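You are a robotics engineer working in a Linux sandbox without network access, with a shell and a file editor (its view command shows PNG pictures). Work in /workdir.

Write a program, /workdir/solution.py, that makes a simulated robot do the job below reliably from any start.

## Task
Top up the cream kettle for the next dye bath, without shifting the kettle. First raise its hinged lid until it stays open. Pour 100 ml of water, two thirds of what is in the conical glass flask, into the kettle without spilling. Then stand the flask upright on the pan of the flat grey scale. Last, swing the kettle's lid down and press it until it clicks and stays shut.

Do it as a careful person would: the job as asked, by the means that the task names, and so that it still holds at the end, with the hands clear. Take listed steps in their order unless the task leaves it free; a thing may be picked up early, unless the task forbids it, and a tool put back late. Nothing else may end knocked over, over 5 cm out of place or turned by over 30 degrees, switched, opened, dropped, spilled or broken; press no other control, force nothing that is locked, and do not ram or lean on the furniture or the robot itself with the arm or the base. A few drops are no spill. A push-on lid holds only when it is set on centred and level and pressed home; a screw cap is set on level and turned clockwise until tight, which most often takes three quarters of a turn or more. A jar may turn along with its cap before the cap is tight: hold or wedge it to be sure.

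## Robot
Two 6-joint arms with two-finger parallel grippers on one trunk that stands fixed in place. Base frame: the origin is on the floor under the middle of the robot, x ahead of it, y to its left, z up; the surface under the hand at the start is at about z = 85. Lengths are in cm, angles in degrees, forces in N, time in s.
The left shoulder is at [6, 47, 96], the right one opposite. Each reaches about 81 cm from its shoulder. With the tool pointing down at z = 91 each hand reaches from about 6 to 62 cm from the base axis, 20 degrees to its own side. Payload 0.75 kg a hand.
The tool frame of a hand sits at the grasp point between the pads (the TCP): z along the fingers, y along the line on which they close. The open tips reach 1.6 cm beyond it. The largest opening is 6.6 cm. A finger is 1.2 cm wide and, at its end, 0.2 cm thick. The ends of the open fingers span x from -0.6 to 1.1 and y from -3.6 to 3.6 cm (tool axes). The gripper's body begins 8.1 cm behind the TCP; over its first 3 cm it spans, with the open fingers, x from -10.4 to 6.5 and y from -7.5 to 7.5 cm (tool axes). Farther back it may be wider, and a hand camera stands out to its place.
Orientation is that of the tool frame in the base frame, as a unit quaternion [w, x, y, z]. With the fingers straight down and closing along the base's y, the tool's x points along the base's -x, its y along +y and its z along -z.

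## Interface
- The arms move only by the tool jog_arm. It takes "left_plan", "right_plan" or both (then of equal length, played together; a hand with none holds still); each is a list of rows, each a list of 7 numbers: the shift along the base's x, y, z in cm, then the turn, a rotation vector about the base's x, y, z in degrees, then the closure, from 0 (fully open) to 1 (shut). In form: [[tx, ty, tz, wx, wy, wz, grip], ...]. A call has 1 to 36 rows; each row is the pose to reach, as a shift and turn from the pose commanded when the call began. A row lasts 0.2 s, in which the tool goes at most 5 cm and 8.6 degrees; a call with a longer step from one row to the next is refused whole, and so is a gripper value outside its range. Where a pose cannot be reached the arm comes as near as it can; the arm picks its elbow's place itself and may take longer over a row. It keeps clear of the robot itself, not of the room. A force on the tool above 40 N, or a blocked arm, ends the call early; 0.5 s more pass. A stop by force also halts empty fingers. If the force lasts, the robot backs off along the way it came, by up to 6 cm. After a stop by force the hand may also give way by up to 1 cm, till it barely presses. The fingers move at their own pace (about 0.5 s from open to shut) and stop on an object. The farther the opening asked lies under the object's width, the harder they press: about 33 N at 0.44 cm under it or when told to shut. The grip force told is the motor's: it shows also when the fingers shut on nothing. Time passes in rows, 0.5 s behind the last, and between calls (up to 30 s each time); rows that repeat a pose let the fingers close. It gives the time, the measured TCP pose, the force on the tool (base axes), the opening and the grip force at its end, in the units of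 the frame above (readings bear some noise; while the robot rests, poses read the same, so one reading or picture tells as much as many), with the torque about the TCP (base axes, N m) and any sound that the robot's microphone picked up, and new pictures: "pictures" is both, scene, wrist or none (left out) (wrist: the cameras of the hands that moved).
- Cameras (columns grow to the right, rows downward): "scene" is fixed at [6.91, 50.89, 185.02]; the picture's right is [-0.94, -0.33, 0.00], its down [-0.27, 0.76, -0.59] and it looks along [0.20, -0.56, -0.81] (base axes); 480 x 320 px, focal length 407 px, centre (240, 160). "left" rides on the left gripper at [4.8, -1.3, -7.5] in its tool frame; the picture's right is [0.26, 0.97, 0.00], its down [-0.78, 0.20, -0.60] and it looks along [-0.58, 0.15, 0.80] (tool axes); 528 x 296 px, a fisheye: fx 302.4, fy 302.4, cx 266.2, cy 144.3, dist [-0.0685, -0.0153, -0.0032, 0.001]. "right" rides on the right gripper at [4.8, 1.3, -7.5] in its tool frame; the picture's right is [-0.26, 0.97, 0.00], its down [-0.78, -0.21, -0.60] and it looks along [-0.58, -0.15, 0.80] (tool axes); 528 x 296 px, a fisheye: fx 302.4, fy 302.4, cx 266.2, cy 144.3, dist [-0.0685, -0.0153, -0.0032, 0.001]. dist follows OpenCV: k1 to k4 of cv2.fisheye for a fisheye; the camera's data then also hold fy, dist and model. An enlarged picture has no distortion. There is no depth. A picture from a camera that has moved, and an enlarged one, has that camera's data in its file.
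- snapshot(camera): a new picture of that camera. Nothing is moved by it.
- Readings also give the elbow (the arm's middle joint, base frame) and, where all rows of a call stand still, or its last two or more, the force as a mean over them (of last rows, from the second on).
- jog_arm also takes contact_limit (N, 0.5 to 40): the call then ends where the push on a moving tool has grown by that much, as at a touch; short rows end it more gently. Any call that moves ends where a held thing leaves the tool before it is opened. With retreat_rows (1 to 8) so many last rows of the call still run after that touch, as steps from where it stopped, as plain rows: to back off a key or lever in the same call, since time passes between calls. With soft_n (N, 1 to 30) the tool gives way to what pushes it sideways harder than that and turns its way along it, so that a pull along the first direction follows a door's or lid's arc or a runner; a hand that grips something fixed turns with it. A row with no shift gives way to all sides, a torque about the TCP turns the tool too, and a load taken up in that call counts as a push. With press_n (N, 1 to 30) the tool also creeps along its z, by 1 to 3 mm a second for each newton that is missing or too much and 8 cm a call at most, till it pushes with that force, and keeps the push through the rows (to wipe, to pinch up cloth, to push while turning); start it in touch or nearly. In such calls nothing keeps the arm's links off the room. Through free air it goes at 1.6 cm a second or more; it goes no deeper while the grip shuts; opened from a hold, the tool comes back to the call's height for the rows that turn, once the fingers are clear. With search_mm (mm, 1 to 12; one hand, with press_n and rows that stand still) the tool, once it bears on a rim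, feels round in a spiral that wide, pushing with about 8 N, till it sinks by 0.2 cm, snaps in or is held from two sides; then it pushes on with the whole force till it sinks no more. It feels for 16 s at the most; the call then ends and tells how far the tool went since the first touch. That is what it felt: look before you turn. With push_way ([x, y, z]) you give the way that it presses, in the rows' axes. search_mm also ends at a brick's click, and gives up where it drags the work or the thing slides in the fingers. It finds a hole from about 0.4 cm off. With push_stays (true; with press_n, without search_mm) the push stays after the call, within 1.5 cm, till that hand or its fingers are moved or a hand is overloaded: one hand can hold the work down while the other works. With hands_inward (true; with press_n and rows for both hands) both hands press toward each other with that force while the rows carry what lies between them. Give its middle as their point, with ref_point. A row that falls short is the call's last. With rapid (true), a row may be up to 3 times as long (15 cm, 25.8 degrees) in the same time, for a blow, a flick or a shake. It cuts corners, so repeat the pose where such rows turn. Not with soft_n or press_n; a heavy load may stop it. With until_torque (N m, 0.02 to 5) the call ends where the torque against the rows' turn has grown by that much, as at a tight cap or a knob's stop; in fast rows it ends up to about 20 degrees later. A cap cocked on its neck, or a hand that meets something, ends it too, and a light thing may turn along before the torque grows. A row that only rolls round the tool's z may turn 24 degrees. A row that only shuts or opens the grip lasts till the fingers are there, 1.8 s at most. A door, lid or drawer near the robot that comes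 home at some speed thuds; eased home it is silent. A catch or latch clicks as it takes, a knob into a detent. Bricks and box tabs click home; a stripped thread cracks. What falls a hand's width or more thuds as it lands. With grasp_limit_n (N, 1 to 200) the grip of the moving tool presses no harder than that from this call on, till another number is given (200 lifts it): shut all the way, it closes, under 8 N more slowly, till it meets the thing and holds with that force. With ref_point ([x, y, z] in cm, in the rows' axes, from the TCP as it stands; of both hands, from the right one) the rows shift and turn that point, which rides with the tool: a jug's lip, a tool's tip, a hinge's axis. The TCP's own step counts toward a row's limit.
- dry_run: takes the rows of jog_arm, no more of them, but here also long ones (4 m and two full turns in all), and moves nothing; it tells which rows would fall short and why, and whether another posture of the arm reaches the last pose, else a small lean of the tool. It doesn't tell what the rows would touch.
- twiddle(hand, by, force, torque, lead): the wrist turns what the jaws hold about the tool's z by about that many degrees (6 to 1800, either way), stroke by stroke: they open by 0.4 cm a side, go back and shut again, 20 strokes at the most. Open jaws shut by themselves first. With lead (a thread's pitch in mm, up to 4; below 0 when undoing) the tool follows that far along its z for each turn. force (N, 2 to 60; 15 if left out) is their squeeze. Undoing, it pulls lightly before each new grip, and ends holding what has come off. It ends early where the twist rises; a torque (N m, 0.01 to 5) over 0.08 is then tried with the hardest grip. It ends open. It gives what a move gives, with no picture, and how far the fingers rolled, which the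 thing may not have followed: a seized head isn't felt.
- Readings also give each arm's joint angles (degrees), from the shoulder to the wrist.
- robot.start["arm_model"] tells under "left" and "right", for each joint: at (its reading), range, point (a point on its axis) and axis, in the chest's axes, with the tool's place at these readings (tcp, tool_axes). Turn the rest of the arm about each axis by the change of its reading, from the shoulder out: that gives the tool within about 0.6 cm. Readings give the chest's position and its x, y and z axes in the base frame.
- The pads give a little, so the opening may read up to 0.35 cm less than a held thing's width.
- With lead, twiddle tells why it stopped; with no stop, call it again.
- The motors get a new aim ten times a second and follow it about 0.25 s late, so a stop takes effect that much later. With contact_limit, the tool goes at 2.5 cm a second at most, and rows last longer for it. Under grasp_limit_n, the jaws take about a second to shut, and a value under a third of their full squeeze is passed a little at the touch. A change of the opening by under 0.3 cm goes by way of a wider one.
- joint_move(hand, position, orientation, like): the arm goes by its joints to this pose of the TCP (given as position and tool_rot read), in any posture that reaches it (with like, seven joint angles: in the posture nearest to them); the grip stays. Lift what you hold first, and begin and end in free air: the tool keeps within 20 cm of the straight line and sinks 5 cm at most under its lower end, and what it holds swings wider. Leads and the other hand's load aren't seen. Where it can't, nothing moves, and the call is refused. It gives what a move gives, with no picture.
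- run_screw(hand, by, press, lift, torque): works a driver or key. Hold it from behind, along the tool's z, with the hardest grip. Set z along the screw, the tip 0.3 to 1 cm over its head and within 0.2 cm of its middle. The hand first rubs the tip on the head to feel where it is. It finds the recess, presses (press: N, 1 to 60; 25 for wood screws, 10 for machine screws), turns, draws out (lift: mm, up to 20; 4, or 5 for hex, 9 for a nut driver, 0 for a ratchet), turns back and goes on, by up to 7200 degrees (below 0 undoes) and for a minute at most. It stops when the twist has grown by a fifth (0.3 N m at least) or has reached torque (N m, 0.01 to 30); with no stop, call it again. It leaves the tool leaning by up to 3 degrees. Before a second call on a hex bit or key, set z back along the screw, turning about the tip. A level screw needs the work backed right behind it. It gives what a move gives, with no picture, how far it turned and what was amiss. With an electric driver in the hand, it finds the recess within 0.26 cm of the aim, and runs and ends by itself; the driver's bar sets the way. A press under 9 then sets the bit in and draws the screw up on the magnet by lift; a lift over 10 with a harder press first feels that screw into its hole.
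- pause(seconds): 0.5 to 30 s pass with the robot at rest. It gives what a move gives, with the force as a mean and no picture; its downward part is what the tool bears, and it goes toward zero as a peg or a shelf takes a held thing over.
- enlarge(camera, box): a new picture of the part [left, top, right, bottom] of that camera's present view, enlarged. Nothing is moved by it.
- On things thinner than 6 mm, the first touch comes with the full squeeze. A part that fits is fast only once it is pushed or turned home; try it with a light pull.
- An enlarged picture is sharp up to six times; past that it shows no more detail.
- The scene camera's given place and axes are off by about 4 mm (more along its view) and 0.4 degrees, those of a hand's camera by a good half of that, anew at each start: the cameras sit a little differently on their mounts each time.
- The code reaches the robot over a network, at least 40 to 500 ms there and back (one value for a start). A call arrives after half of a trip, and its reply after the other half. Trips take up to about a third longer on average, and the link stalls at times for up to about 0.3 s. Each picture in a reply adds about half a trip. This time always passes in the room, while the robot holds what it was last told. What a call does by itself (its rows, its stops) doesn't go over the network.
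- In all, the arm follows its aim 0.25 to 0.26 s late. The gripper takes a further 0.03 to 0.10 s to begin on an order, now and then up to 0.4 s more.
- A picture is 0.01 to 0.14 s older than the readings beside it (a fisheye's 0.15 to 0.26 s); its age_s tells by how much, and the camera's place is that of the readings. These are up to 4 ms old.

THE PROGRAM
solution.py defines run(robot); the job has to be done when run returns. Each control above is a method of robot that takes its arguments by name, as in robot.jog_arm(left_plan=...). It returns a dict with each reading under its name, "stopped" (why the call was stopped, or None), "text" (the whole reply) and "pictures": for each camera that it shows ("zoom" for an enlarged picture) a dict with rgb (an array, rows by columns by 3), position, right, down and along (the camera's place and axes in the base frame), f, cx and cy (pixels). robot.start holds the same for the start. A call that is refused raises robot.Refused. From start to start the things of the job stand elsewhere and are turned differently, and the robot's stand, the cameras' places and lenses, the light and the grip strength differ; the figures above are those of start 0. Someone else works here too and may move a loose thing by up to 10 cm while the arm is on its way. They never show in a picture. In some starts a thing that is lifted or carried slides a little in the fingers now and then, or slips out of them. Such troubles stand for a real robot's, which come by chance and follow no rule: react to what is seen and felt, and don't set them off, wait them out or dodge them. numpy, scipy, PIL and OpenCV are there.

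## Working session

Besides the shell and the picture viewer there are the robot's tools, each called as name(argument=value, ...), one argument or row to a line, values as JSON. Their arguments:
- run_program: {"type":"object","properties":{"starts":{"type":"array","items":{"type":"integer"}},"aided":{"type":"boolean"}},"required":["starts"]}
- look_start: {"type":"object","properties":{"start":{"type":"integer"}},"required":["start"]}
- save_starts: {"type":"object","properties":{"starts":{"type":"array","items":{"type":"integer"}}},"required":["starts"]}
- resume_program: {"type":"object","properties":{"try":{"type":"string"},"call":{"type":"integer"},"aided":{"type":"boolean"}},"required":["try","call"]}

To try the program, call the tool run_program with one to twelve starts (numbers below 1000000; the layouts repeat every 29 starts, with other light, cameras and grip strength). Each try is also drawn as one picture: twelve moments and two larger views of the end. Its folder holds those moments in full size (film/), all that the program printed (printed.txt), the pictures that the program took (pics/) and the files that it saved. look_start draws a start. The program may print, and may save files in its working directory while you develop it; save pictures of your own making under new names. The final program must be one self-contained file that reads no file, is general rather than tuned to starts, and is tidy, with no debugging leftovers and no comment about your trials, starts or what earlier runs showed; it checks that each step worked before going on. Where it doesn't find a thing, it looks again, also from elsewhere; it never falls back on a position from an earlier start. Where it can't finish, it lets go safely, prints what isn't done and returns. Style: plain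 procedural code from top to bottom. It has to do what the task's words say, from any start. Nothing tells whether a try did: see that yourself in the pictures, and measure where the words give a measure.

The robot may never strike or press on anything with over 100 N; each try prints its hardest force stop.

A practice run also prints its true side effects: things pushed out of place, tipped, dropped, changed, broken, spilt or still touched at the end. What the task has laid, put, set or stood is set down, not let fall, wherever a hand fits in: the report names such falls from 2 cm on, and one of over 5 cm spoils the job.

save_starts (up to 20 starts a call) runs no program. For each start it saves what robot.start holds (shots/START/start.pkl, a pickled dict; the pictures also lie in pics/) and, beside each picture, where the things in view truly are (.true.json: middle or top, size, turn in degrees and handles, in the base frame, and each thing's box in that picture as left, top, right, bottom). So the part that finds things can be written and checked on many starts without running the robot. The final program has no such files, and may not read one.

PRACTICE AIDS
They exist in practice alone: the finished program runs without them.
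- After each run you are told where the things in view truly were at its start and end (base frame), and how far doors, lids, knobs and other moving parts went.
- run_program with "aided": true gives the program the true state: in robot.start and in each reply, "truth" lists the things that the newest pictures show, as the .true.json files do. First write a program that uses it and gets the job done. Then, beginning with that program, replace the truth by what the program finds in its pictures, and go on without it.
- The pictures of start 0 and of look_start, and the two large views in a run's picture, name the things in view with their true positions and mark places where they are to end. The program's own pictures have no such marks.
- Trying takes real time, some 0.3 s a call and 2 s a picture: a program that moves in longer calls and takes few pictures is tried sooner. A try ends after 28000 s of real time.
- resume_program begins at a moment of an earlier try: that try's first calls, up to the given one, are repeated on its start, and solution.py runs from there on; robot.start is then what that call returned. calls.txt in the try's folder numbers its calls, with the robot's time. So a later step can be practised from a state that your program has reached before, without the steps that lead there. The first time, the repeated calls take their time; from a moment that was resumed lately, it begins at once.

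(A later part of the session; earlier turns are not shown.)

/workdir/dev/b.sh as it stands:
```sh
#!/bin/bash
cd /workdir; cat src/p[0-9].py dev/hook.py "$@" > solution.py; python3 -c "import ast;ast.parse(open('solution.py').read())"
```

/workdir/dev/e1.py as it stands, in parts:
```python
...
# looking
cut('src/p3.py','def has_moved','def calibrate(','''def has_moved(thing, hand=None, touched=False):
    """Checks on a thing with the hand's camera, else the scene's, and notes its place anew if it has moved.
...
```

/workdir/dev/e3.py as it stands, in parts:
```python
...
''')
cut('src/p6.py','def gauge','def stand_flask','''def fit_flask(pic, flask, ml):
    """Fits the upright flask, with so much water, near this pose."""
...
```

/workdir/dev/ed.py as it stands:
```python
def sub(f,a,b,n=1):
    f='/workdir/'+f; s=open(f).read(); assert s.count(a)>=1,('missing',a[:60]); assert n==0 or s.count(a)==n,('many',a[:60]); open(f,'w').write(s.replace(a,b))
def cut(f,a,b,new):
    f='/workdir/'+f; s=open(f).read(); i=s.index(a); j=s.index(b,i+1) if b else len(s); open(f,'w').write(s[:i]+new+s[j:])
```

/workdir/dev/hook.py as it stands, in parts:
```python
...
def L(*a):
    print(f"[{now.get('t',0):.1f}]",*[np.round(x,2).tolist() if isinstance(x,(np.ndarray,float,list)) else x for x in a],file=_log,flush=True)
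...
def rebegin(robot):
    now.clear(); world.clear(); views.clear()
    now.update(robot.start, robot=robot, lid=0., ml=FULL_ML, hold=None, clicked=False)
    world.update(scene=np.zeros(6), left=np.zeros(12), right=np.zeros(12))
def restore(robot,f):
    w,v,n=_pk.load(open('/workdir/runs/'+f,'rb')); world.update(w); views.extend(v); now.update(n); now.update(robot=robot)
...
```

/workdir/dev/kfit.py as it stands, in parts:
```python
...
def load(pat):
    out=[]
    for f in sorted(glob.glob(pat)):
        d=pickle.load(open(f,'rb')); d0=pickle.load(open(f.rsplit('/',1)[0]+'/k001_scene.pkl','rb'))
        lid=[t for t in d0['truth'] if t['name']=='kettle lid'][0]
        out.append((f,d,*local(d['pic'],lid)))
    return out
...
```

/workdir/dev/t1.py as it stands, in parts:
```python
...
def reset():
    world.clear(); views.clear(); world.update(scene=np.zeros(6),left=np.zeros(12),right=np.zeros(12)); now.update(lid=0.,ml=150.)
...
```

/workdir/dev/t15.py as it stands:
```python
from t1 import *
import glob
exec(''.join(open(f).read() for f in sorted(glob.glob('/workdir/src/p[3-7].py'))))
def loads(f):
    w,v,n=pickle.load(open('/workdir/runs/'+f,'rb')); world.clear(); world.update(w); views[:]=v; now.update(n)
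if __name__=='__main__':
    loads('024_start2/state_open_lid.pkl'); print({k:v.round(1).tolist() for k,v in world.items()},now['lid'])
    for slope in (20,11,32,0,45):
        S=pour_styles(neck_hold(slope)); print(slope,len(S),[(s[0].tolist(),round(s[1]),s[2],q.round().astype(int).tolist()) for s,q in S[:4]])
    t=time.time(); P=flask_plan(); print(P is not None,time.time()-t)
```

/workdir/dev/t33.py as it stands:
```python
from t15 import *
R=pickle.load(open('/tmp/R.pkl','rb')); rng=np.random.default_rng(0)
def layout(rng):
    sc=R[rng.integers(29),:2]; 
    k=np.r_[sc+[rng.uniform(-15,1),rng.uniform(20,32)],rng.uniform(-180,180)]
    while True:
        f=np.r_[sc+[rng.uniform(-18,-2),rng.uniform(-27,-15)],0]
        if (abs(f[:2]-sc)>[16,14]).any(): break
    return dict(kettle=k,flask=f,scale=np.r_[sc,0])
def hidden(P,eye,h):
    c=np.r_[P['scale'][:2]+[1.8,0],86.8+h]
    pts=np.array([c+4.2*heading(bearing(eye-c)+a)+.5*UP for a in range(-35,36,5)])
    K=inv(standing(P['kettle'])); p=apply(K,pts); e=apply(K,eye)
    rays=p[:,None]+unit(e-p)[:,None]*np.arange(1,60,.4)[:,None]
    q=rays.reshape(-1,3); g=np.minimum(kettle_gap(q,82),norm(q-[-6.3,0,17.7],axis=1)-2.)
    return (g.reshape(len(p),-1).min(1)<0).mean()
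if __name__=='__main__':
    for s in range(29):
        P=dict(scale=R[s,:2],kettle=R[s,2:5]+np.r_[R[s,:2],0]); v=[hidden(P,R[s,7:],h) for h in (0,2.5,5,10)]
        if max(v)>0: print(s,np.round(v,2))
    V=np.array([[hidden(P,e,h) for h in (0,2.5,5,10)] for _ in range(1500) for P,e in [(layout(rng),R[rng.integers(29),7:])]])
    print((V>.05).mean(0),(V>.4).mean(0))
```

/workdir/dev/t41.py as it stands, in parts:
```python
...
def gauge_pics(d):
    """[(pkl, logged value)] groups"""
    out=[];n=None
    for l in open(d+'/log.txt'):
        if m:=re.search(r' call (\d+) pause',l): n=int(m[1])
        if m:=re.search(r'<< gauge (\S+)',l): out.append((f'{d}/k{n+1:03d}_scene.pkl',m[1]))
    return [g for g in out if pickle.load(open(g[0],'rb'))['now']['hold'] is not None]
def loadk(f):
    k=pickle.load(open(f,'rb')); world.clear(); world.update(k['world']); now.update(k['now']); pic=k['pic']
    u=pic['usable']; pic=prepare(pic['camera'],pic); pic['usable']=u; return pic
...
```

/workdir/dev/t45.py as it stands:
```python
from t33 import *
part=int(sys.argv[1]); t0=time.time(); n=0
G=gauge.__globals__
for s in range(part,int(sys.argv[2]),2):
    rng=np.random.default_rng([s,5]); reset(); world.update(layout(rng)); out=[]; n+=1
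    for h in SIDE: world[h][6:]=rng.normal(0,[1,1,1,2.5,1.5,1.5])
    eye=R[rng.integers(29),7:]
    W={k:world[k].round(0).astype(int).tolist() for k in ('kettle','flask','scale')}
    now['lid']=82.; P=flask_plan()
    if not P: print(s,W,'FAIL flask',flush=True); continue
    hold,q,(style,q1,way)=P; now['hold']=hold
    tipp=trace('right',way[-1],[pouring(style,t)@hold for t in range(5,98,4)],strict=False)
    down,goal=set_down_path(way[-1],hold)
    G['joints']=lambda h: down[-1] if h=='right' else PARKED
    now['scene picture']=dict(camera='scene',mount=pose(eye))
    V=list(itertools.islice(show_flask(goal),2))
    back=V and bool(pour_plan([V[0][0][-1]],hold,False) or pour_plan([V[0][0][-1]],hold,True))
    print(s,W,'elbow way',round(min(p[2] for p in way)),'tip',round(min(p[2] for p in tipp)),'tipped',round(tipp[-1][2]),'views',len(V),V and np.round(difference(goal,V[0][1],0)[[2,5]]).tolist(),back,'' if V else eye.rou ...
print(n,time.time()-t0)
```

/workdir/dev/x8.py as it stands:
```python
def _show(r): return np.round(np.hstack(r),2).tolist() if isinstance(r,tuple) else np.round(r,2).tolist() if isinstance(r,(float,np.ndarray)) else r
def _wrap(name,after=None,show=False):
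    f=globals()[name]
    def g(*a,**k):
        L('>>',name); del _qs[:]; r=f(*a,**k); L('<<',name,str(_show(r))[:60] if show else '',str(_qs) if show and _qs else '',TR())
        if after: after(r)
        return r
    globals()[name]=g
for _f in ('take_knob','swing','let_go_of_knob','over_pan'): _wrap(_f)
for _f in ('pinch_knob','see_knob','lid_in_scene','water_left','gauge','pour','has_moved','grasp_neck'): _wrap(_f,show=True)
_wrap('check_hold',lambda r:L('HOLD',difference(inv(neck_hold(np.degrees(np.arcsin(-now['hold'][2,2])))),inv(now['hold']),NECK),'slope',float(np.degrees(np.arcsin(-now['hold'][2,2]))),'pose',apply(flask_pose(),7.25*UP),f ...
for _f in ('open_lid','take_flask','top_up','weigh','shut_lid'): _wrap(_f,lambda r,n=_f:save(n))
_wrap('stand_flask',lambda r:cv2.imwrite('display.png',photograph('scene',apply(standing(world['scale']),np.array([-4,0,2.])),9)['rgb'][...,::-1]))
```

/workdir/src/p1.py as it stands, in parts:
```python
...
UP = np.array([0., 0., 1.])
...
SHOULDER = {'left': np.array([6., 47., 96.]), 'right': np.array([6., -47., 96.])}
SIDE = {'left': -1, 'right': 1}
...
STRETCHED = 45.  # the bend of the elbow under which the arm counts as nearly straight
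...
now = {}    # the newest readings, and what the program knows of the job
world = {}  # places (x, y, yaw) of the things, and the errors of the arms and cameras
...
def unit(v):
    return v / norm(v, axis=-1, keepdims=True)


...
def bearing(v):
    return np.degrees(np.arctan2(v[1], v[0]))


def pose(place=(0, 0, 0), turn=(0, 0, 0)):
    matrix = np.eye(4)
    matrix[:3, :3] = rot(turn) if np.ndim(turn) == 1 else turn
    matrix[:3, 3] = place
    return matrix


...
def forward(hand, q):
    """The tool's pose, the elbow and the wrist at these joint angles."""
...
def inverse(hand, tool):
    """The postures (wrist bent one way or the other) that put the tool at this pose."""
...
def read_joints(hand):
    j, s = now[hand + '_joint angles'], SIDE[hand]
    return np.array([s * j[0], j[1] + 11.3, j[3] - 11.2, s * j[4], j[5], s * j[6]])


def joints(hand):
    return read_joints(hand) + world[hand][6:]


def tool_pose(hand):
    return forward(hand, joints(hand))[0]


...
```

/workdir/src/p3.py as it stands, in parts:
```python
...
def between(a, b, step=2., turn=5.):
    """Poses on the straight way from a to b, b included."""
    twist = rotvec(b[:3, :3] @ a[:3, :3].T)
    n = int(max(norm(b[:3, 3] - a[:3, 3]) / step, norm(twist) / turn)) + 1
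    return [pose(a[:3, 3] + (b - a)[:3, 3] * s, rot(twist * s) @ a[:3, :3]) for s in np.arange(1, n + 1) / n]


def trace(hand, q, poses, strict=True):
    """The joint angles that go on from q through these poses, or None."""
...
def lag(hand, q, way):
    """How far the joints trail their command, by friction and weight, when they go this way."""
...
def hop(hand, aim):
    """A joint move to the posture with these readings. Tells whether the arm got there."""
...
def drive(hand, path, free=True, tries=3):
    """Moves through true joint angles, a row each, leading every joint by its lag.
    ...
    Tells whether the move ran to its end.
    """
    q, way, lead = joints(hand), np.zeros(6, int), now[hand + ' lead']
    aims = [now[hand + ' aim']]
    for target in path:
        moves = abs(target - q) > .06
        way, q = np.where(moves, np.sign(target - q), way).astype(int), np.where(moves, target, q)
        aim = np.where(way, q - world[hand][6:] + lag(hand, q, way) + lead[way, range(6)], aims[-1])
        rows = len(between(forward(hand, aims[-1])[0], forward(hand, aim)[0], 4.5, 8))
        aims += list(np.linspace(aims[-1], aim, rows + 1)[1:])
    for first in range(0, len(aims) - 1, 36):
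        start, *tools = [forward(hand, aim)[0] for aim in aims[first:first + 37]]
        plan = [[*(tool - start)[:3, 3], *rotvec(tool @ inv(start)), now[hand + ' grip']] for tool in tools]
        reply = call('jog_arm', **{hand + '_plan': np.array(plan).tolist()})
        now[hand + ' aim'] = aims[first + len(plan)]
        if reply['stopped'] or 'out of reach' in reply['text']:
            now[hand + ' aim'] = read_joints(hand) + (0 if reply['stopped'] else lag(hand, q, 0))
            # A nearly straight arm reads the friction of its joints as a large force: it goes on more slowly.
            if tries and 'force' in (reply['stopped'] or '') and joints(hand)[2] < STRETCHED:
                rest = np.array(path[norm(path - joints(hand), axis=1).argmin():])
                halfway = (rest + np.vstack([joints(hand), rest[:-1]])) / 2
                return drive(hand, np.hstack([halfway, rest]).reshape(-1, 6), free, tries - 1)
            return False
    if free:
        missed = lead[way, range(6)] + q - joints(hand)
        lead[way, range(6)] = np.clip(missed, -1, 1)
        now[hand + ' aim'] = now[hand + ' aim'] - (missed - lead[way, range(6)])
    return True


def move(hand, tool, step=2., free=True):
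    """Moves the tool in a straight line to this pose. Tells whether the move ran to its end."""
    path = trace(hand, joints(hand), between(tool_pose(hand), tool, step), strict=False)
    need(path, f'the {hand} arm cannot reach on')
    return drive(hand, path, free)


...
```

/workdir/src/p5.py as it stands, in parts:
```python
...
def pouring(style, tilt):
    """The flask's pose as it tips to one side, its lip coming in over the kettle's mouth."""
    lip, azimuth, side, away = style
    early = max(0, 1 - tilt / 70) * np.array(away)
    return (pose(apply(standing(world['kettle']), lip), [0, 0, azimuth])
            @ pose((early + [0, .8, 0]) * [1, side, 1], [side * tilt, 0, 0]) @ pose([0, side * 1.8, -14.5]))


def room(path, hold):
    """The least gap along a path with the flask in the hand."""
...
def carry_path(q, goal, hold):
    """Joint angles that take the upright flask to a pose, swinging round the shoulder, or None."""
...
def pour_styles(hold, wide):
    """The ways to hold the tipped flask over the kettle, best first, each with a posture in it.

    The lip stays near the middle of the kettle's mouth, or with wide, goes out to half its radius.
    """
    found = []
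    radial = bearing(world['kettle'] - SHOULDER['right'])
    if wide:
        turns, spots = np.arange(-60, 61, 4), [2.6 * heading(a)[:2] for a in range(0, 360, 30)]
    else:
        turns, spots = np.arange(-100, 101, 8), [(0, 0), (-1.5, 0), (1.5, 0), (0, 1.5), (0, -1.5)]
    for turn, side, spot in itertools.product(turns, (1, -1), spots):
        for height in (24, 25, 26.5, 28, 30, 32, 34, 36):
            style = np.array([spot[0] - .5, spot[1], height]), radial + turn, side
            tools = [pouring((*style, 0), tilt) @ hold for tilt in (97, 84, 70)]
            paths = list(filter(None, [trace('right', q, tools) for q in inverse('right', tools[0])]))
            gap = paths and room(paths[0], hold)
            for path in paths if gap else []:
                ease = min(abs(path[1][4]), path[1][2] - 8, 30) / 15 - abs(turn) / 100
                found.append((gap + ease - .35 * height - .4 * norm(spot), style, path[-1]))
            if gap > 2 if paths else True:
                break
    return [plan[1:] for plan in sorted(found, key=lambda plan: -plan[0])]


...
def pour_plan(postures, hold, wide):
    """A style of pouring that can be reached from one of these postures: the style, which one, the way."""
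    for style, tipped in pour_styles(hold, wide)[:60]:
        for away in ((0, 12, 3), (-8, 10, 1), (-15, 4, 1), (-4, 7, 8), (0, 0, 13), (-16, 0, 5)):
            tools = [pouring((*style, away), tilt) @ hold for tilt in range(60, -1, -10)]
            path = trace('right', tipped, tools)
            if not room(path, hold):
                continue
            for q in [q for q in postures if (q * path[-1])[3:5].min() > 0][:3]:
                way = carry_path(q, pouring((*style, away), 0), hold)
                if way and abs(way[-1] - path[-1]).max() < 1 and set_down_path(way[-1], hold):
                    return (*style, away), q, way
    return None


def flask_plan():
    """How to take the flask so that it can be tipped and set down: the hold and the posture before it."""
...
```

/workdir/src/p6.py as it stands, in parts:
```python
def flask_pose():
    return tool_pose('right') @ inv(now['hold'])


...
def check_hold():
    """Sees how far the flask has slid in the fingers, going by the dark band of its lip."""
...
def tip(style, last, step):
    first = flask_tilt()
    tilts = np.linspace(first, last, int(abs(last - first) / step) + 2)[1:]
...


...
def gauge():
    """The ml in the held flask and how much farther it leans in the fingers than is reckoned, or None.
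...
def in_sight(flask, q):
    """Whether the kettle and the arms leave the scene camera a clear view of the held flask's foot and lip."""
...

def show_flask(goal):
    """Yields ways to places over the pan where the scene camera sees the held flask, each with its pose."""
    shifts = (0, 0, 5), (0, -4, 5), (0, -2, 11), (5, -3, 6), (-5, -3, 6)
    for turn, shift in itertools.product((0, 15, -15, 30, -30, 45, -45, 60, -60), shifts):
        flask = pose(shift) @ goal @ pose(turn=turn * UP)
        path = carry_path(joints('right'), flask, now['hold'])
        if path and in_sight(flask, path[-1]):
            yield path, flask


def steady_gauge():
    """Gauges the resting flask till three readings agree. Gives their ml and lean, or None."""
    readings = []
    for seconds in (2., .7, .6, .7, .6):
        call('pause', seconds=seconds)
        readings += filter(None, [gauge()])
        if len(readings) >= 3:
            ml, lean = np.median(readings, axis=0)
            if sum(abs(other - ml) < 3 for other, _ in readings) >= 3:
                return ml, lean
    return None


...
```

```bash
cd /workdir/dev && cat > t46.py <<'E'
from t41 import *
G=gauge.__globals__
pic=loadk(gauge_pics('/workdir/runs/027_start28')[0][0]); now['scene picture']=pic
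goal=pose(-5*UP)@flask_pose(); print(joints('right').round(), bearing(goal[:,0]))
for shift in ((0,0,5),(0,0,11),(0,0,18),(0,0,24),(8,-6,6),(8,-6,14),(-8,-3,6),(-8,-3,14),(0,-10,6),(0,-10,14),(10,5,6)):
    line=str(shift).ljust(14)
    for turn in range(-90,61,15):
        flask = pose(shift) @ goal @ pose(turn=turn * UP); path = carry_path(joints('right'), flask, now['hold'])
        Q=inverse('right',flask@now['hold'])
        line+=f' {turn}:'+('P' if path else '-')+('V' if Q and in_sight(flask,Q[0]) else '-')
    print(line)
E
python3 t46.py; ls ../runs | grep -E "start(2|31)$"
```

```text
[ 24.  19. 100.  91.  41.  70.] 68.26496085032053
(0, 0, 5)      -90:-V -75:-V -60:-V -45:-V -30:-V -15:P- 0:P- 15:P- 30:P- 45:P- 60:P-
(0, 0, 11)     -90:-V -75:-V -60:-V -45:-V -30:-V -15:P- 0:P- 15:P- 30:P- 45:P- 60:P-
(0, 0, 18)     -90:-V -75:-V -60:-V -45:-V -30:-V -15:P- 0:P- 15:P- 30:P- 45:P- 60:--
(0, 0, 24)     -90:-V -75:-V -60:-V -45:-V -30:-V -15:P- 0:P- 15:P- 30:P- 45:P- 60:--
(8, -6, 6)     -90:-V -75:-V -60:-V -45:-V -30:P- -15:P- 0:P- 15:P- 30:P- 45:P- 60:--
(8, -6, 14)    -90:-V -75:-V -60:-V -45:-V -30:P- -15:P- 0:P- 15:P- 30:P- 45:-- 60:--
(-8, -3, 6)    -90:-V -75:-V -60:-V -45:-V -30:-V -15:PV 0:P- 15:P- 30:P- 45:P- 60:P-
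(-8, -3, 14)   -90:-V -75:-V -60:-V -45:-V -30:-V -15:PV 0:P- 15:P- 30:P- 45:P- 60:P-
(0, -10, 6)    -90:-V -75:-V -60:-V -45:-V -30:PV -15:P- 0:P- 15:P- 30:P- 45:P- 60:--
(0, -10, 14)   -90:-V -75:-V -60:-V -45:-V -30:PV -15:P- 0:P- 15:P- 30:P- 45:P- 60:--
(10, 5, 6)     -90:-V -75:-V -60:-V -45:-V -30:-- -15:P- 0:P- 15:P- 30:P- 45:-- 60:--
007_start2
008_start2
011_start2
023_start2
024_start2
025_start2
```

```bash
cd /workdir/dev && python3 - <<'E'
from ed import *
cut('src/p6.py','def show_flask(goal):','def steady_gauge','''def show_flask(goal):
    """Yields ways to places over the plain pan where the scene camera sees the held flask, each with its pose."""
    for shift in ((0, 0, 5), (0, -4, 5), (0, -2, 11), (5, -3, 6), (-5, -3, 6), (-10, -3, 6), (-15, 0, 8)):
        for turn in sorted(range(-60, 61, 4), key=abs):
            flask = pose(shift) @ goal @ pose(turn=turn * UP)
            seen = any(in_sight(flask, q) for q in inverse('right', flask @ now['hold']))
            path = seen and carry_path(joints('right'), flask, now['hold'])
            if path and path[-1][3] * joints('right')[3] > 0:
                yield path, flask
                break


''')
cut('src/p5.py','''        for away in ((0, 12, 3)''','''            for q in [q for q in postures''','''        starts = []
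        for away in ((0, 12, 3), (-8, 10, 1), (-15, 4, 1), (-4, 7, 8), (0, 0, 13), (-16, 0, 5)):
            path = trace('right', tipped, [pouring((*style, away), tilt) @ hold for tilt in range(60, -1, -10)])
            if room(path, hold):
                starts.append((away, path))
        for away, path in sorted(starts, key=lambda start: -min(STRETCHED, *(q[2] for q in start[1]))):
''')
sub('src/p5.py',"ease = min(abs(path[1][4]), path[1][2] - 8, 30) / 15 - abs(turn) / 100","ease = (min(abs(path[1][4]), 30) + min(STRETCHED, *(q[2] for q in path))) / 15 - abs(turn) / 100")
E
sed -i "s/'tipped',round(tipp\[-1\]\[2\])/'tipped',round(tipp[-1][2]),'h',style[0][2]/" t45.py
(python3 t45.py 0 120 > /tmp/a0 &  python3 t45.py 1 120 > /tmp/a1; wait); cat /tmp/a0 /tmp/a1 | awk '{for(i=1;i<=NF;i++) if($i=="tip") e=$(i+1); if (e<33 || $0 !~ /views 2 \[5.0, -?0.0\] True/) print}' | cut -c1-200; cat /tmp/a0 /tmp/a1 | grep -o ' h [0-9.]*' | sort | uniq -c
```

```text
6 {'kettle': [44, 17, -57], 'flask': [35, -32, 0], 'scale': [44, -15, 0]} elbow way 40 tip 21 tipped 31 h 25.0 views 2 [5.0, 0.0] True 
8 {'kettle': [45, 13, -105], 'flask': [37, -42, 0], 'scale': [49, -15, 0]} elbow way 84 tip 28 tipped 28 h 36.0 views 2 [5.0, 0.0] True 
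12 {'kettle': [32, 20, -62], 'flask': [34, -29, 0], 'scale': [44, -10, 0]} elbow way 21 tip 23 tipped 33 h 36.0 views 2 [5.0, 0.0] True 
32 {'kettle': [43, 17, 141], 'flask': [30, -33, 0], 'scale': [44, -15, 0]} elbow way 54 tip 27 tipped 34 h 25.0 views 2 [5.0, 32.0] True 
40 {'kettle': [42, 19, 11], 'flask': [29, -27, 0], 'scale': [44, -10, 0]} elbow way 83 tip 31 tipped 32 h 25.0 views 2 [5.0, 0.0] True 
72 {'kettle': [43, 14, -172], 'flask': [34, -34, 0], 'scale': [49, -10, 0]} elbow way 54 tip 25 tipped 31 h 25.0 views 2 [5.0, 0.0] True 
84 {'kettle': [50, 14, 169], 'flask': [38, -33, 0], 'scale': [49, -15, 0]} elbow way 71 tip 26 tipped 30 h 26.5 views 2 [5.0, 0.0] True 
92 {'kettle': [30, 6, -87], 'flask': [39, -41, 0], 'scale': [44, -15, 0]} elbow way 31 tip 40 tipped 74 h 34.0 views 2 [5.0, -8.0] True 
100 {'kettle': [46, 5, 40], 'flask': [46, -42, 0], 'scale': [49, -15, 0]} elbow way 102 tip 58 tipped 59 h 26.5 views 0 [] [] [ 29. -54. 187.]
108 {'kettle': [43, 6, 179], 'flask': [41, -42, 0], 'scale': [44, -15, 0]} elbow way 26 tip 29 tipped 55 h 26.5 views 2 [5.0, 0.0] True 
112 {'kettle': [37, 6, -56], 'flask': [41, -31, 0], 'scale': [49, -15, 0]} elbow way 102 tip 66 tipped 66 h 36.0 views 2 [11.0, 0.0] True 
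114 {'kettle': [32, 5, -136], 'flask': [36, -45, 0], 'scale': [44, -20, 0]} elbow way 19 tip 22 tipped 49 h 30.0 views 2 [5.0, -4.0] True 
60 210.44004106521606
3 {'kettle': [43, 21, 28], 'flask': [37, -36, 0], 'scale': [44, -10, 0]} elbow way 88 tip 26 tipped 26 h 25.0 views 2 [5.0, 0.0] True 
11 {'kettle': [35, 10, -105], 'flask': [41, -35, 0], 'scale': [49, -15, 0]} elbow way 100 tip 64 tipped 64 h 36.0 views 2 [5.0, -20.0] True 
13 {'kettle': [39, 21, 100], 'flask': [29, -29, 0], 'scale': [44, -10, 0]} elbow way 80 tip 23 tipped 25 h 25.0 views 2 [5.0, 0.0] True 
15 {'kettle': [31, 21, -91], 'flask': [27, -28, 0], 'scale': [44, -10, 0]} elbow way 82 tip 24 tipped 24 h 36.0 views 2 [5.0, 0.0] True 
21 {'kettle': [47, 11, 54], 'flask': [46, -35, 0], 'scale': [49, -10, 0]} elbow way 87 tip 33 tipped 37 h 26.5 views 0 [] [] [ 54. -53. 185.]
31 {'kettle': [35, 10, -178], 'flask': [40, -33, 0], 'scale': [44, -15, 0]} elbow way 22 tip 25 tipped 51 h 26.5 views 2 [5.0, 0.0] True 
51 {'kettle': [36, 6, -44], 'flask': [37, -47, 0], 'scale': [44, -20, 0]} elbow way 90 tip 81 tipped 84 h 25.0 views 2 [6.0, 0.0] True 
57 {'kettle': [39, 17, -84], 'flask': [34, -36, 0], 'scale': [44, -10, 0]} elbow way 83 tip 26 tipped 26 h 36.0 views 2 [5.0, 0.0] True 
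59 {'kettle': [39, 10, 139], 'flask': [30, -41, 0], 'scale': [44, -20, 0]} elbow way 30 tip 32 tipped 53 h 26.5 views 2 [5.0, 0.0] True 
69 {'kettle': [32, 11, -65], 'flask': [35, -45, 0], 'scale': [44, -20, 0]} elbow way 48 tip 31 tipped 37 h 34.0 views 2 [5.0, 0.0] True 
71 {'kettle': [42, 6, -167], 'flask': [32, -42, 0], 'scale': [44, -15, 0]} elbow way 38 tip 39 tipped 46 h 25.0 views 2 [5.0, -12.0] True 
85 {'kettle': [46, 13, -93], 'flask': [45, -30, 0], 'scale': [49, -15, 0]} elbow way 83 tip 26 tipped 26 h 36.0 views 2 [5.0, 0.0] True 
97 {'kettle': [31, 9, -175], 'flask': [40, -41, 0], 'scale': [44, -15, 0]} elbow way 25 tip 29 tipped 63 h 26.5 views 2 [5.0, 0.0] True 
105 {'kettle': [43, 16, -172], 'flask': [26, -40, 0], 'scale': [44, -15, 0]} elbow way 60 tip 22 tipped 27 h 28.0 views 2 [5.0, 32.0] True 
111 {'kettle': [40, 18, -77], 'flask': [38, -33, 0], 'scale': [44, -10, 0]} elbow way 63 tip 24 tipped 29 h 32.0 views 2 [5.0, 0.0] True 
60 169.1291720867157
     41  h 25.0
     43  h 26.5
      1  h 28.0
      7  h 30.0
      1  h 32.0
      4  h 34.0
     23  h 36.0
```

```bash
cd /workdir/dev && python3 - <<'E'
import pickle,glob,numpy as np
for f in sorted(glob.glob('/workdir/runs/02[4-7]_start*/state_top_up.pkl')):
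    w,v,n=pickle.load(open(f,'rb')); print(f.split('/')[-2][1:],w['kettle'].round().astype(int).tolist(),n['style'][0][2],end=' | ')
E
sed 's#/workdir/src/#/workdir/src_bak_027/#' t15.py > t15o.py; sed 's/from t15 /from t15o /' t33.py > t33o.py; cat > t47.py <<'E'
from t33o import *
part=int(sys.argv[1])
for s in range(part,120,2):
    rng=np.random.default_rng([s,5]); reset(); world.update(layout(rng))
    for h in SIDE: world[h][6:]=rng.normal(0,[1,1,1,2.5,1.5,1.5])
    now['lid']=82.; P=flask_plan(); print(' h',P[2][0][0][2] if P else 0)
E
(python3 t47.py 0 > /tmp/b0 &  python3 t47.py 1 > /tmp/b1; wait); echo; cat /tmp/b0 /tmp/b1 | sort | uniq -c
```

```text
24_start0 [39, 15, 154] 26.5 | 24_start1 [35, 10, -6] 25 | 24_start3 [38, 11, 72] 26.5 | 24_start4 [30, 3, -1] 26.5 | 24_start5 [31, 10, 10] 26.5 | 25_start12 [31, 17, -74] 36.0 | 25_start13 [37, 16, -137] 36.0 | 25_start16 [36, 12, -65] 36.0 | 25_start17 [35, 16, -156] 25.0 | 25_start19 [45, 10, -92] 34.0 | 25_start2 [48, 15, -65] 25.0 | 25_start6 [32, 6, 7] 26.5 | 25_start7 [39, 10, 72] 26.5 | 26_start10 [31, 17, 33] 26.5 | 26_start11 [29, 5, 7] 26.5 | 26_start12 [31, 17, -74] 36.0 | 26_start7 [39, 10, 72] 28.0 | 26_start8 [38, 11, -24] 26.5 | 26_start9 [44, 10, 5] 26.5 | 27_start14 [44, 16, 112] 26.5 | 27_start18 [44, 8, 17] 25.0 | 27_start20 [38, 11, -125] 36.0 | 27_start21 [38, 15, -151] 30.0 | 27_start22 [33, 11, 106] 28.0 | 27_start23 [38, 3, 7] 26.5 | 27_start24 [33, 11, 88] 28.0 | 27_start25 [37, 13, -4] 25.0 | 27_start26 [32, 6, 72] 26.5 | 27_start27 [38, 12, 29] 28.0 | 27_start28 [34, 11, 21] 26.5 | 
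     34  h 25.0
     50  h 26.5
      1  h 28.0
      8  h 30.0
      1  h 32.0
      3  h 34.0
     23  h 36.0
```

```bash
cd /workdir && cat dev/x9.py | head -30; ls runs/027_start15/k1[01]*; cat > dev/x10.py <<'E'
def run(robot):
    rebegin(robot); restore(robot,'027_start15/state_take_flask.pkl')
    k=_pk.load(open('/workdir/runs/027_start15/k110_right.pkl','rb')); world.update(k['world']); now.update(k['now']); now.update(robot=robot)
    check_hold(); style=now['style']
    for _ in range(2):
        tip(style,62,4); tip(style,0,4)
    print('elbow',joints('right'))
    # stretch farther
    for dx in (.6,1.2):
        st=(style[0]+0,style[1],style[2],style[3]); F=pouring(st,0); out=unit((F[:3,3]-SHOULDER['right'])*[1,1,0])
        move('right',pose(out*dx)@F@now['hold']); L('STRETCH',joints('right'))
        print(move('right',pose(-out*8)@F@now['hold']), joints('right').round())
    print('ok')
E
dev/b.sh dev/x8.py dev/x10.py
```

```text
_swing=swing
def swing(hand,hold,first,last,off):
    r=_swing(hand,hold,first,last,off)
    call('pause',seconds=.5); now['lid']=float(last); L('HELD',last,lid_angle(hand),lid_angle('scene'),TR()); return r
_lg=let_go_of_knob
def let_go_of_knob(hand):
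    _lg(hand); call('pause',seconds=.5); L('BACK',lid_angle(hand),lid_angle('scene'),TR())
def top_up(): pass
def weigh(): pass
runs/027_start15/k101_right.pkl
runs/027_start15/k106_right.pkl
runs/027_start15/k107_scene.pkl
runs/027_start15/k109_scene.pkl
runs/027_start15/k110_right.pkl
runs/027_start15/k114_right.pkl
```

resume_program(
  try="027_start15",
  call=110,
  aided=true,
)

```text
start 15: the program ran to its end; ended at 170 s after 12 calls; force stops 3, the hardest at 40 N; side effects: flask is still touched; picture: runs/028_start15/film.png
truly, at the start (base frame, cm): kettle lid middle [42.4, 11.0, 104.9], turned to -0.0 degrees (shut 0.0, open 82.0); conical flask middle [38.0, -37.8, 92.2], turned 177.0 degrees; kettle middle [40.9, 13.3, 94.8], turned 123.0 degrees; yarn scale pan top [50.8, -15.0, 86.8], turned -90.0 degrees; wad of wool waste middle [34.5, -50.5, 85.7], turned 10.0 degrees; wad of wool waste middle [40.0, -53.5, 85.7], turned -40.0 degrees; wad of wool waste middle [46.0, -51.5, 85.7], turned -90.0 degrees; yarn scale tare button middle [40.4, -20.5, 86.9], slid to -0.0 (shut 0.0, open 0.2); empty paper tube middle [55.0, -64.0, 86.4], turned 90.0 degrees; kettle switch middle [47.6, 20.6, 87.2], turned to -0.0 degrees (shut 0.0, open 14.0); lint roller middle [65.2, -34.9, 87.6], turned 0.0 degrees
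truly, at the end (base frame, cm): kettle lid middle [39.6, 15.1, 110.6], turned to 82.0 degrees (shut 0.0, open 82.0); conical flask middle [49.4, -4.6, 106.1], turned -144.0 degrees; kettle middle [40.9, 13.3, 94.8], turned 123.0 degrees; yarn scale pan top [50.8, -15.0, 86.8], turned -90.0 degrees; yarn scale middle [49.0, -15.0, 85.9], turned -90.0 degrees; kettle switch middle [47.6, 20.6, 87.2], turned to 0.0 degrees (shut 0.0, open 14.0); navy yarn ball middle [65.6, 22.6, 87.3], turned -173.0 degrees; lint roller middle [65.2, -34.9, 87.6], turned 0.0 degrees; denim heather yarn cop middle [75.5, 18.5, 87.5], turned -70.0 degrees; lint roller drum middle [70.8, -34.9, 87.6], turned to -0.0 degrees (shut 0.0, open 360.0); silver marl yarn cop middle [78.7, 23.2, 91.9], turned 83.0 degrees
truly, parts that move: kettle lid turns from 0 (shut) to 82 (open) degrees: -0 at the start, -0 to 82 on the way, 82 at the end; yarn scale tare button slides from 0 (shut) to 2 (open) mm: -0 at the start, -0 to -0 on the way, -0 at the end; kettle switch turns from 0 (shut) to 14 (open) degrees: -0 at the start, -0 to -0 on the way, 0 at the end; lint roller drum turns from 0 (shut) to 360 (open) degrees: -0 at the start, -0 to -0 on the way, -0 at the end; stapler arm turns from 0 (shut) to 9 (open) degrees: -0 at the start, -0 to -0 on the way, -0 at the end
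elbow [31.5181657  57.45420553 29.36109682 75.22122679 55.39904569 99.99812535]
True [30. 36. 63. 86. 54. 83.]
True [29. 38. 63. 85. 55. 82.]
ok
```

```bash
cd /workdir && grep -E " call |STRETCH|drive miss" runs/028_start15/log.txt | cut -c1-175
```

```text
[142.5]  call 2 jog_arm right 16 q [47, 49, 47, 83, 32, 27] F [23.1, 22.3, -3.2] w 3.21 31.7  
[142.5]   drive miss [-0.15, -0.45, 0.03, 0.37, -0.11, 1.02] dq [12.9, -10.1, 17.7, 13.2, -24.5, -73.1] lag [0.14, -3.75, -0.48, 0.3, -0.14, -0.87]
[146.5]  call 3 jog_arm right 16 q [33, 59, 29, 69, 57, 101] F [-29.0, -17.2, -8.7] w 3.21 31.8  
[146.5]   drive miss [-0.07, -0.02, -0.03, 0.38, 0.03, -0.02] dq [-13.4, 9.8, -18.1, -13.8, 24.9, 74.1] lag [-0.12, -0.97, -0.82, 0.57, -0.11, 0.1]
[147.9]  call 4 jog_arm right 16 q [34, 58, 31, 69, 55, 95] F [-23.5, -14.8, -5.1] w 3.21 31.9 stopped in row 3 (right hand): the force on the tool passed its limit at 40 N (t
[155.1]  call 5 jog_arm right 32 q [46, 49, 43, 80, 34, 29] F [24.0, 22.8, -2.7] w 3.21 31.5  stops so far: 1, the hardest at 40 N
[155.1]   drive miss [0.79, 1.72, -0.23, -0.49, 1.72, -1.14] dq [11.6, -8.3, 12.1, 11.2, -20.2, -66.3] lag [0.7, -4.07, 1.12, 1.33, -1.38, -1.28]
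[155.1]   drive miss [0.79, 1.72, -0.23, -0.49, 1.72, -1.14] dq [12.8, -9.5, 14.1, 10.9, -22.9, -71.9] lag [0.7, -4.07, 1.12, 1.33, -1.38, -1.28]
[159.1]  call 6 jog_arm right 16 q [33, 58, 29, 70, 57, 100] F [-24.7, -15.4, -6.2] w 3.21 32.3  stops so far: 1, the hardest at 40 N
[159.1]   drive miss [0.67, 0.05, -0.34, -0.14, 0.64, -1.13] dq [-12.9, 8.8, -13.9, -10.6, 22.5, 71.0] lag [0.09, -0.51, -0.71, 0.17, -0.21, 1.05]
[160.1]  call 7 jog_arm right 1 q [34, 60, 25, 68, 57, 103] F [-30.0, -18.8, -8.6] w 3.21 31.3  stops so far: 1, the hardest at 40 N
[160.1]   drive miss [0.07, -0.27, 0.14, 0.16, -0.0, -0.04] dq [0.6, 2.5, -3.8, -1.7, 0.2, 3.2] lag [0.44, -0.18, -1.27, 0.05, -0.06, 1.28]
[160.1] STRETCH [32.12, 59.95, 25.56, 73.52, 55.6, 103.2]
[161.3]  call 8 jog_arm right 5 q [33, 59, 35, 71, 56, 97] F [-14.7, -9.2, -7.6] w 3.21 32.0 stopped in row 3 (right hand): the force on the tool passed its limit at 40 N (the
[164.3]  call 9 jog_arm right 11 q [32, 37, 63, 80, 56, 83] F [20.8, 14.3, -1.3] w 3.17 29.9  stops so far: 2, the hardest at 40 N
[164.3]   drive miss [2.77, -0.59, -0.22, -0.27, 1.81, -2.14] dq [-1.4, -21.9, 28.1, 8.7, 0.0, -14.0] lag [-0.56, -2.0, 1.15, 1.17, 0.37, -1.28]
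[164.3]   drive miss [2.77, -0.59, -0.22, -0.27, 1.81, -2.14] dq [-1.9, -23.7, 37.6, 12.0, -1.2, -20.5] lag [-0.56, -2.0, 1.15, 1.17, 0.37, -1.28]
[166.1]  call 10 jog_arm right 5 q [34, 63, 18, 66, 58, 108] F [-28.5, -18.3, -8.0] w 3.17 30.3  stops so far: 2, the hardest at 40 N
[166.1]   drive miss [1.86, -0.82, -0.1, 0.56, 1.13, -0.38] dq [2.3, 25.9, -44.5, -13.7, 2.3, 24.9] lag [-0.07, 0.54, -0.41, -0.07, 0.06, 0.14]
[166.1] STRETCH [32.52, 62.15, 18.66, 71.82, 56.7, 107.6]
[167.3]  call 11 jog_arm right 5 q [34, 60, 30, 70, 56, 101] F [-16.1, -10.8, -7.0] w 3.17 30.5 stopped in row 3 (right hand): the force on the tool passed its limit at 40 N (
[170.3]  call 12 jog_arm right 11 q [31, 38, 63, 80, 56, 82] F [21.2, 14.4, -2.8] w 3.17 30.7  stops so far: 3, the hardest at 40 N
[170.3]   drive miss [0.86, 0.22, -0.17, -0.16, 0.62, -1.01] dq [-2.6, -21.8, 32.7, 9.9, 0.2, -18.2] lag [-0.41, -2.0, 1.15, 1.31, -0.11, -1.28]
[170.3]   drive miss [0.86, 0.22, -0.17, -0.16, 0.62, -1.01] dq [-3.1, -24.2, 44.6, 13.4, -1.7, -25.2] lag [-0.41, -2.0, 1.15, 1.31, -0.11, -1.28]
```

```bash
cd /workdir/dev && python3 - <<'E'
from ed import *
cut('src/p3.py',"        if reply['stopped'] or 'out of reach' in reply['text']:","    if free:",'''        if reply['stopped'] or 'out of reach' in reply['text']:
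            now[hand + ' aim'] = read_joints(hand) + (0 if reply['stopped'] else lag(hand, q, 0))
            # A nearly straight arm reads the friction of its joints as a large force. That is no touch.
            if tries and 'force' in (reply['stopped'] or '') and joints(hand)[2] < STRETCHED:
                hop(hand, read_joints(hand) + lag(hand, joints(hand), 0))
                return drive(hand, path[norm(path - joints(hand), axis=1).argmin():], free, tries - 1)
            return False
''')
E
cd ..; dev/b.sh dev/x8.py dev/x10.py
```

```text
(no output)
```

resume_program(
  try="027_start15",
  call=110,
  aided=true,
)

```text
start 15: the program ran to its end; ended at 172 s after 19 calls; force stops 6, the hardest at 40 N; side effects: flask is still touched; picture: runs/029_start15/film.png
truly, at the start (base frame, cm): kettle lid middle [42.4, 11.0, 104.9], turned to -0.0 degrees (shut 0.0, open 82.0); conical flask middle [38.0, -37.8, 92.2], turned 177.0 degrees; kettle middle [40.9, 13.3, 94.8], turned 123.0 degrees; yarn scale pan top [50.8, -15.0, 86.8], turned -90.0 degrees; wad of wool waste middle [34.5, -50.5, 85.7], turned 10.0 degrees; wad of wool waste middle [40.0, -53.5, 85.7], turned -40.0 degrees; wad of wool waste middle [46.0, -51.5, 85.7], turned -90.0 degrees; yarn scale tare button middle [40.4, -20.5, 86.9], slid to -0.0 (shut 0.0, open 0.2); empty paper tube middle [55.0, -64.0, 86.4], turned 90.0 degrees; kettle switch middle [47.6, 20.6, 87.2], turned to -0.0 degrees (shut 0.0, open 14.0); lint roller middle [65.2, -34.9, 87.6], turned 0.0 degrees
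truly, at the end (base frame, cm): kettle lid middle [39.6, 15.1, 110.6], turned to 82.0 degrees (shut 0.0, open 82.0); conical flask middle [54.5, 0.7, 100.3], turned -144.0 degrees; kettle middle [40.9, 13.3, 94.8], turned 123.0 degrees; yarn scale middle [49.0, -15.0, 85.9], turned -90.0 degrees; kettle switch middle [47.6, 20.6, 87.2], turned to 0.0 degrees (shut 0.0, open 14.0); navy yarn ball middle [65.6, 22.6, 87.3], turned -173.0 degrees; denim heather yarn cop middle [75.5, 18.5, 87.5], turned -70.0 degrees; silver marl yarn cop middle [78.7, 23.2, 91.9], turned 83.0 degrees; black and white yarn ball middle [85.1, 16.2, 88.0], turned 111.0 degrees; charcoal marl yarn cop middle [85.6, 14.0, 92.5], turned 80.0 degrees; moss yarn ball middle [89.4, 9.4, 87.9], turned -172.0 degrees; lint roller middle [65.2, -34.9, 87.6], turned 0.0 degrees; shaggy cream yarn cop middle [78.6, 30.2, 90.1], turned 66.0 degrees; lint roller drum middle [70.8, -34.9, 87.6], turned to -0.0 degrees (shut 0.0, open 360.0)
truly, parts that move: kettle lid turns from 0 (shut) to 82 (open) degrees: -0 at the start, -0 to 82 on the way, 82 at the end; yarn scale tare button slides from 0 (shut) to 2 (open) mm: -0 at the start, -0 to -0 on the way, -0 at the end; kettle switch turns from 0 (shut) to 14 (open) degrees: -0 at the start, -0 to -0 on the way, 0 at the end; lint roller drum turns from 0 (shut) to 360 (open) degrees: -0 at the start, -0 to -0 on the way, -0 at the end
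elbow [ 31.7181657   57.95420553  29.56109682  75.12122679  55.29904569
 100.79812535]
True [30. 38. 64. 85. 55. 81.]
False [32. 59. 35. 76. 55. 98.]
ok
```

```bash
cd /workdir && grep -E " call |STRETCH|drive miss|REFUSED" runs/029_start15/log.txt | cut -c1-175
```

```text
[142.5]  call 2 jog_arm right 16 q [47, 49, 47, 83, 33, 27] F [22.1, 21.6, -3.5] w 3.21 32.3  
[142.5]   drive miss [-0.19, -0.51, 0.1, 0.47, 0.0, 1.09] dq [12.9, -9.8, 17.3, 13.0, -24.3, -72.8] lag [0.16, -3.96, -0.22, 0.46, -0.3, -1.1]
[146.7]  call 3 jog_arm right 16 q [33, 58, 30, 69, 57, 101] F [-25.8, -15.6, -6.2] w 3.21 31.9  
[146.7]   drive miss [0.01, -0.04, -0.07, 0.04, 0.03, -0.23] dq [-13.3, 9.1, -17.1, -13.5, 24.2, 73.4] lag [-0.19, -0.49, -1.54, 0.5, 0.36, 0.52]
[150.7]  call 4 jog_arm right 16 q [46, 49, 46, 82, 32, 27] F [18.5, 17.6, -3.3] w 3.21 31.8  
[150.7]   drive miss [-0.02, 0.2, -0.02, -0.09, -0.08, -0.27] dq [13.2, -9.3, 16.4, 12.9, -24.4, -73.8] lag [0.23, -4.0, 0.14, 0.91, -0.28, -1.28]
[154.8]  call 5 jog_arm right 16 q [33, 58, 29, 70, 57, 101] F [-30.0, -17.7, -7.3] w 3.21 31.9  
[154.8]   drive miss [-0.04, -0.0, -0.02, 0.05, 0.11, 0.13] dq [-13.2, 9.5, -16.6, -12.8, 24.4, 74.1] lag [-0.16, -0.46, -1.74, 0.24, 0.34, 0.69]
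[155.8]  call 6 jog_arm right 1 q [33, 61, 25, 68, 57, 104] F [-29.2, -18.8, -8.2] w 3.21 32.3  
[155.8]   drive miss [0.02, 0.02, -0.06, 0.07, 0.17, 0.37] dq [0.1, 2.4, -4.6, -1.4, 0.5, 2.8] lag [0.3, -0.44, -1.85, -0.05, 0.26, 0.55]
[155.8] STRETCH [31.82, 60.35, 24.96, 73.72, 55.8, 103.6]
[157.0]  call 7 jog_arm right 5 q [33, 59, 34, 70, 57, 98] F [-16.7, -10.7, -6.1] w 3.21 31.5 stopped in row 3 (right hand): the force on the tool passed its limit at 40 N (th
[158.0]  call 8 joint_move right 0 q [33, 59, 34, 70, 57, 98] F [14.4, 10.0, 1.1] w 3.21 31.6  stops so far: 1, the hardest at 40 N
[159.4]  call 9 jog_arm right 6 q [33, 56, 36, 71, 57, 97] F [-26.4, -17.1, -7.7] w 3.21 31.7 stopped in row 3 (right hand): the force on the tool passed its limit at 40 N (th
[160.4]  call 10 joint_move right 0 q [33, 57, 35, 70, 57, 97] F [4.2, 3.1, -3.2] w 3.17 30.2  stops so far: 2, the hardest at 40 N
[162.2]  call 11 jog_arm right 5 q [31, 38, 64, 80, 56, 81] F [20.3, 14.1, -1.9] w 3.17 30.3  stops so far: 2, the hardest at 40 N
[162.2]   drive miss [0.18, -0.1, 0.01, -0.01, 0.07, -1.35] dq [-1.6, -18.4, 28.8, 9.8, -0.4, -15.9] lag [-0.27, -3.45, 0.13, 0.92, 0.36, -0.08]
[162.2]   drive miss [0.18, -0.1, 0.01, -0.01, 0.07, -1.35] dq [-1.7, -20.3, 30.6, 10.0, -0.5, -16.6] lag [-0.27, -3.45, 0.13, 0.92, 0.36, -0.08]
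[162.2]   drive miss [0.18, -0.1, 0.01, -0.01, 0.07, -1.35] dq [-2.1, -22.5, 39.5, 11.7, -1.1, -22.5] lag [-0.27, -3.45, 0.13, 0.92, 0.36, -0.08]
[164.0]  call 12 jog_arm right 5 q [34, 64, 18, 66, 58, 107] F [-27.6, -18.7, -8.3] w 3.17 30.2  stops so far: 2, the hardest at 40 N
[164.0]   drive miss [0.35, -0.17, 0.0, 0.29, 0.2, -0.37] dq [2.4, 25.5, -45.8, -13.8, 2.0, 25.6] lag [0.21, -0.53, -1.17, 0.03, 0.04, 0.38]
[164.0] STRETCH [32.12, 63.35, 18.66, 71.62, 56.7, 106.7]
[165.3]  call 13 jog_arm right 5 q [33, 62, 29, 69, 57, 101] F [-17.9, -11.7, -7.5] w 3.17 30.1 stopped in row 3 (right hand): the force on the tool passed its limit at 40 N (
[166.3]  call 14 joint_move right 0 q [34, 62, 29, 68, 57, 101] F [4.9, 4.0, -1.6] w 3.17 30.9  stops so far: 3, the hardest at 40 N
[167.6]  call 15 jog_arm right 6 q [33, 61, 32, 70, 57, 99] F [-19.6, -12.8, -6.4] w 3.17 30.0 stopped in row 3 (right hand): the force on the tool passed its limit at 40 N (t
[168.6]  call 16 joint_move right 0 q [33, 61, 32, 69, 57, 99] F [7.2, 4.2, -0.5] w 3.17 30.3  stops so far: 4, the hardest at 40 N
[169.8]  call 17 jog_arm right 6 q [33, 60, 32, 70, 57, 99] F [-7.2, -6.3, -2.3] w 3.17 30.3 stopped in row 3 (right hand): the force on the tool passed its limit at 40 N (the
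[170.8]  call 18 joint_move right 0 q [33, 60, 32, 69, 57, 99] F [12.3, 6.6, 0.0] w 3.17 30.6  stops so far: 5, the hardest at 40 N
[172.3]  call 19 jog_arm right 6 q [33, 60, 34, 70, 57, 98] F [-19.1, -13.2, -6.9] w 3.17 30.0 stopped in row 4 (right hand): the force on the tool passed its limit at 40 N (t
[172.3]   drive miss [-3.58, 5.26, 6.61, 0.84, -2.77, 3.22] dq [-0.1, -0.8, 1.9, 1.1, -0.2, -0.3] lag [0.0, 0.0, 0.0, 0.0, 0.0, 0.0]
[172.3]   drive miss [-3.58, 5.26, 6.61, 0.84, -2.77, 3.22] dq [-0.1, -1.4, 2.6, 1.1, 0.0, -0.7] lag [0.0, 0.0, 0.0, 0.0, 0.0, 0.0]
[172.3]   drive miss [-3.58, 5.26, 6.61, 0.84, -2.77, 3.22] dq [-0.4, -1.9, 5.4, 2.5, -0.1, -2.5] lag [0.0, 0.0, 0.0, 0.0, 0.0, 0.0]
[172.3]   drive miss [-3.58, 5.26, 6.61, 0.84, -2.77, 3.22] dq [-0.6, -4.3, 16.0, 4.4, -1.5, -8.3] lag [0.0, 0.0, 0.0, 0.0, 0.0, 0.0]
```

```bash
cd /workdir/dev && python3 - <<'E'
from ed import *
sub('src/p3.py','''        rows = len(between(forward(hand, aims[-1])[0], forward(hand, aim)[0], 4.5, 8))
''','''        pace = np.interp(min(aim[2], aims[-1][2]), [25, 35, STRETCHED, 60], [.3, .6, 2, 9])  # of the shoulder
        rows = max(len(between(forward(hand, aims[-1])[0], forward(hand, aim)[0], 4.5, 8)),
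                   int(abs(aim - aims[-1])[1] / pace))
''')
sub('dev/x10.py',"    print('ok')","""    for dx in (1.2,.6):
        move('right',pose(out*dx)@F@now['hold']); L('STRETCH HOP',joints('right'))
        q=trace('right',joints('right'),between(tool_pose('right'),pose(-out*4)@F@now['hold']),strict=False)[-1]
        print(hop('right',q-world['right'][6:]+lag('right',q,0)))""")
E
cd ..; dev/b.sh dev/x8.py dev/x10.py
```

```text
(no output)
```

resume_program(
  try="027_start15",
  call=110,
)

```text
start 15: the program ran to its end; ended at 207 s after 24 calls; force stops 7, the hardest at 40 N; side effects: flask is still touched; picture: runs/030_start15/film.png
truly, at the start (base frame, cm): kettle lid middle [42.4, 11.0, 104.9], turned to -0.0 degrees (shut 0.0, open 82.0); conical flask middle [38.0, -37.8, 92.2], turned 177.0 degrees; kettle middle [40.9, 13.3, 94.8], turned 123.0 degrees; yarn scale pan top [50.8, -15.0, 86.8], turned -90.0 degrees; wad of wool waste middle [34.5, -50.5, 85.7], turned 10.0 degrees; wad of wool waste middle [40.0, -53.5, 85.7], turned -40.0 degrees; wad of wool waste middle [46.0, -51.5, 85.7], turned -90.0 degrees; yarn scale tare button middle [40.4, -20.5, 86.9], slid to -0.0 (shut 0.0, open 0.2); empty paper tube middle [55.0, -64.0, 86.4], turned 90.0 degrees; kettle switch middle [47.6, 20.6, 87.2], turned to -0.0 degrees (shut 0.0, open 14.0); lint roller middle [65.2, -34.9, 87.6], turned 0.0 degrees
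truly, at the end (base frame, cm): kettle lid middle [39.6, 15.1, 110.6], turned to 82.0 degrees (shut 0.0, open 82.0); conical flask middle [52.1, -1.7, 103.4], turned -143.0 degrees; kettle middle [40.9, 13.3, 94.8], turned 123.0 degrees; yarn scale pan top [50.8, -15.0, 86.8], turned -90.0 degrees; yarn scale middle [49.0, -15.0, 85.9], turned -90.0 degrees; kettle switch middle [47.6, 20.6, 87.2], turned to 0.0 degrees (shut 0.0, open 14.0); navy yarn ball middle [65.6, 22.6, 87.3], turned -173.0 degrees; denim heather yarn cop middle [75.5, 18.5, 87.5], turned -70.0 degrees; silver marl yarn cop middle [78.7, 23.2, 91.9], turned 83.0 degrees; lint roller middle [65.2, -34.9, 87.6], turned 0.0 degrees; black and white yarn ball middle [85.1, 16.2, 88.0], turned 111.0 degrees; charcoal marl yarn cop middle [85.6, 14.0, 92.5], turned 80.0 degrees; moss yarn ball middle [89.4, 9.4, 87.9], turned -172.0 degrees; lint roller drum middle [70.8, -34.9, 87.6], turned to -0.0 degrees (shut 0.0, open 360.0); shaggy cream yarn cop middle [78.6, 30.2, 90.1], turned 66.0 degrees
truly, parts that move: kettle lid turns from 0 (shut) to 82 (open) degrees: -0 at the start, -0 to 82 on the way, 82 at the end; yarn scale tare button slides from 0 (shut) to 2 (open) mm: -0 at the start, -0 to -0 on the way, -0 at the end; kettle switch turns from 0 (shut) to 14 (open) degrees: -0 at the start, -0 to -0 on the way, 0 at the end; lint roller drum turns from 0 (shut) to 360 (open) degrees: -0 at the start, -0 to -0 on the way, -0 at the end
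elbow [ 31.7181657   58.45420553  28.66109682  74.52122679  55.39904569
 101.09812535]
True [30. 38. 65. 85. 54. 81.]
False [ 32.  61.  29.  73.  56. 101.]
False
True
```

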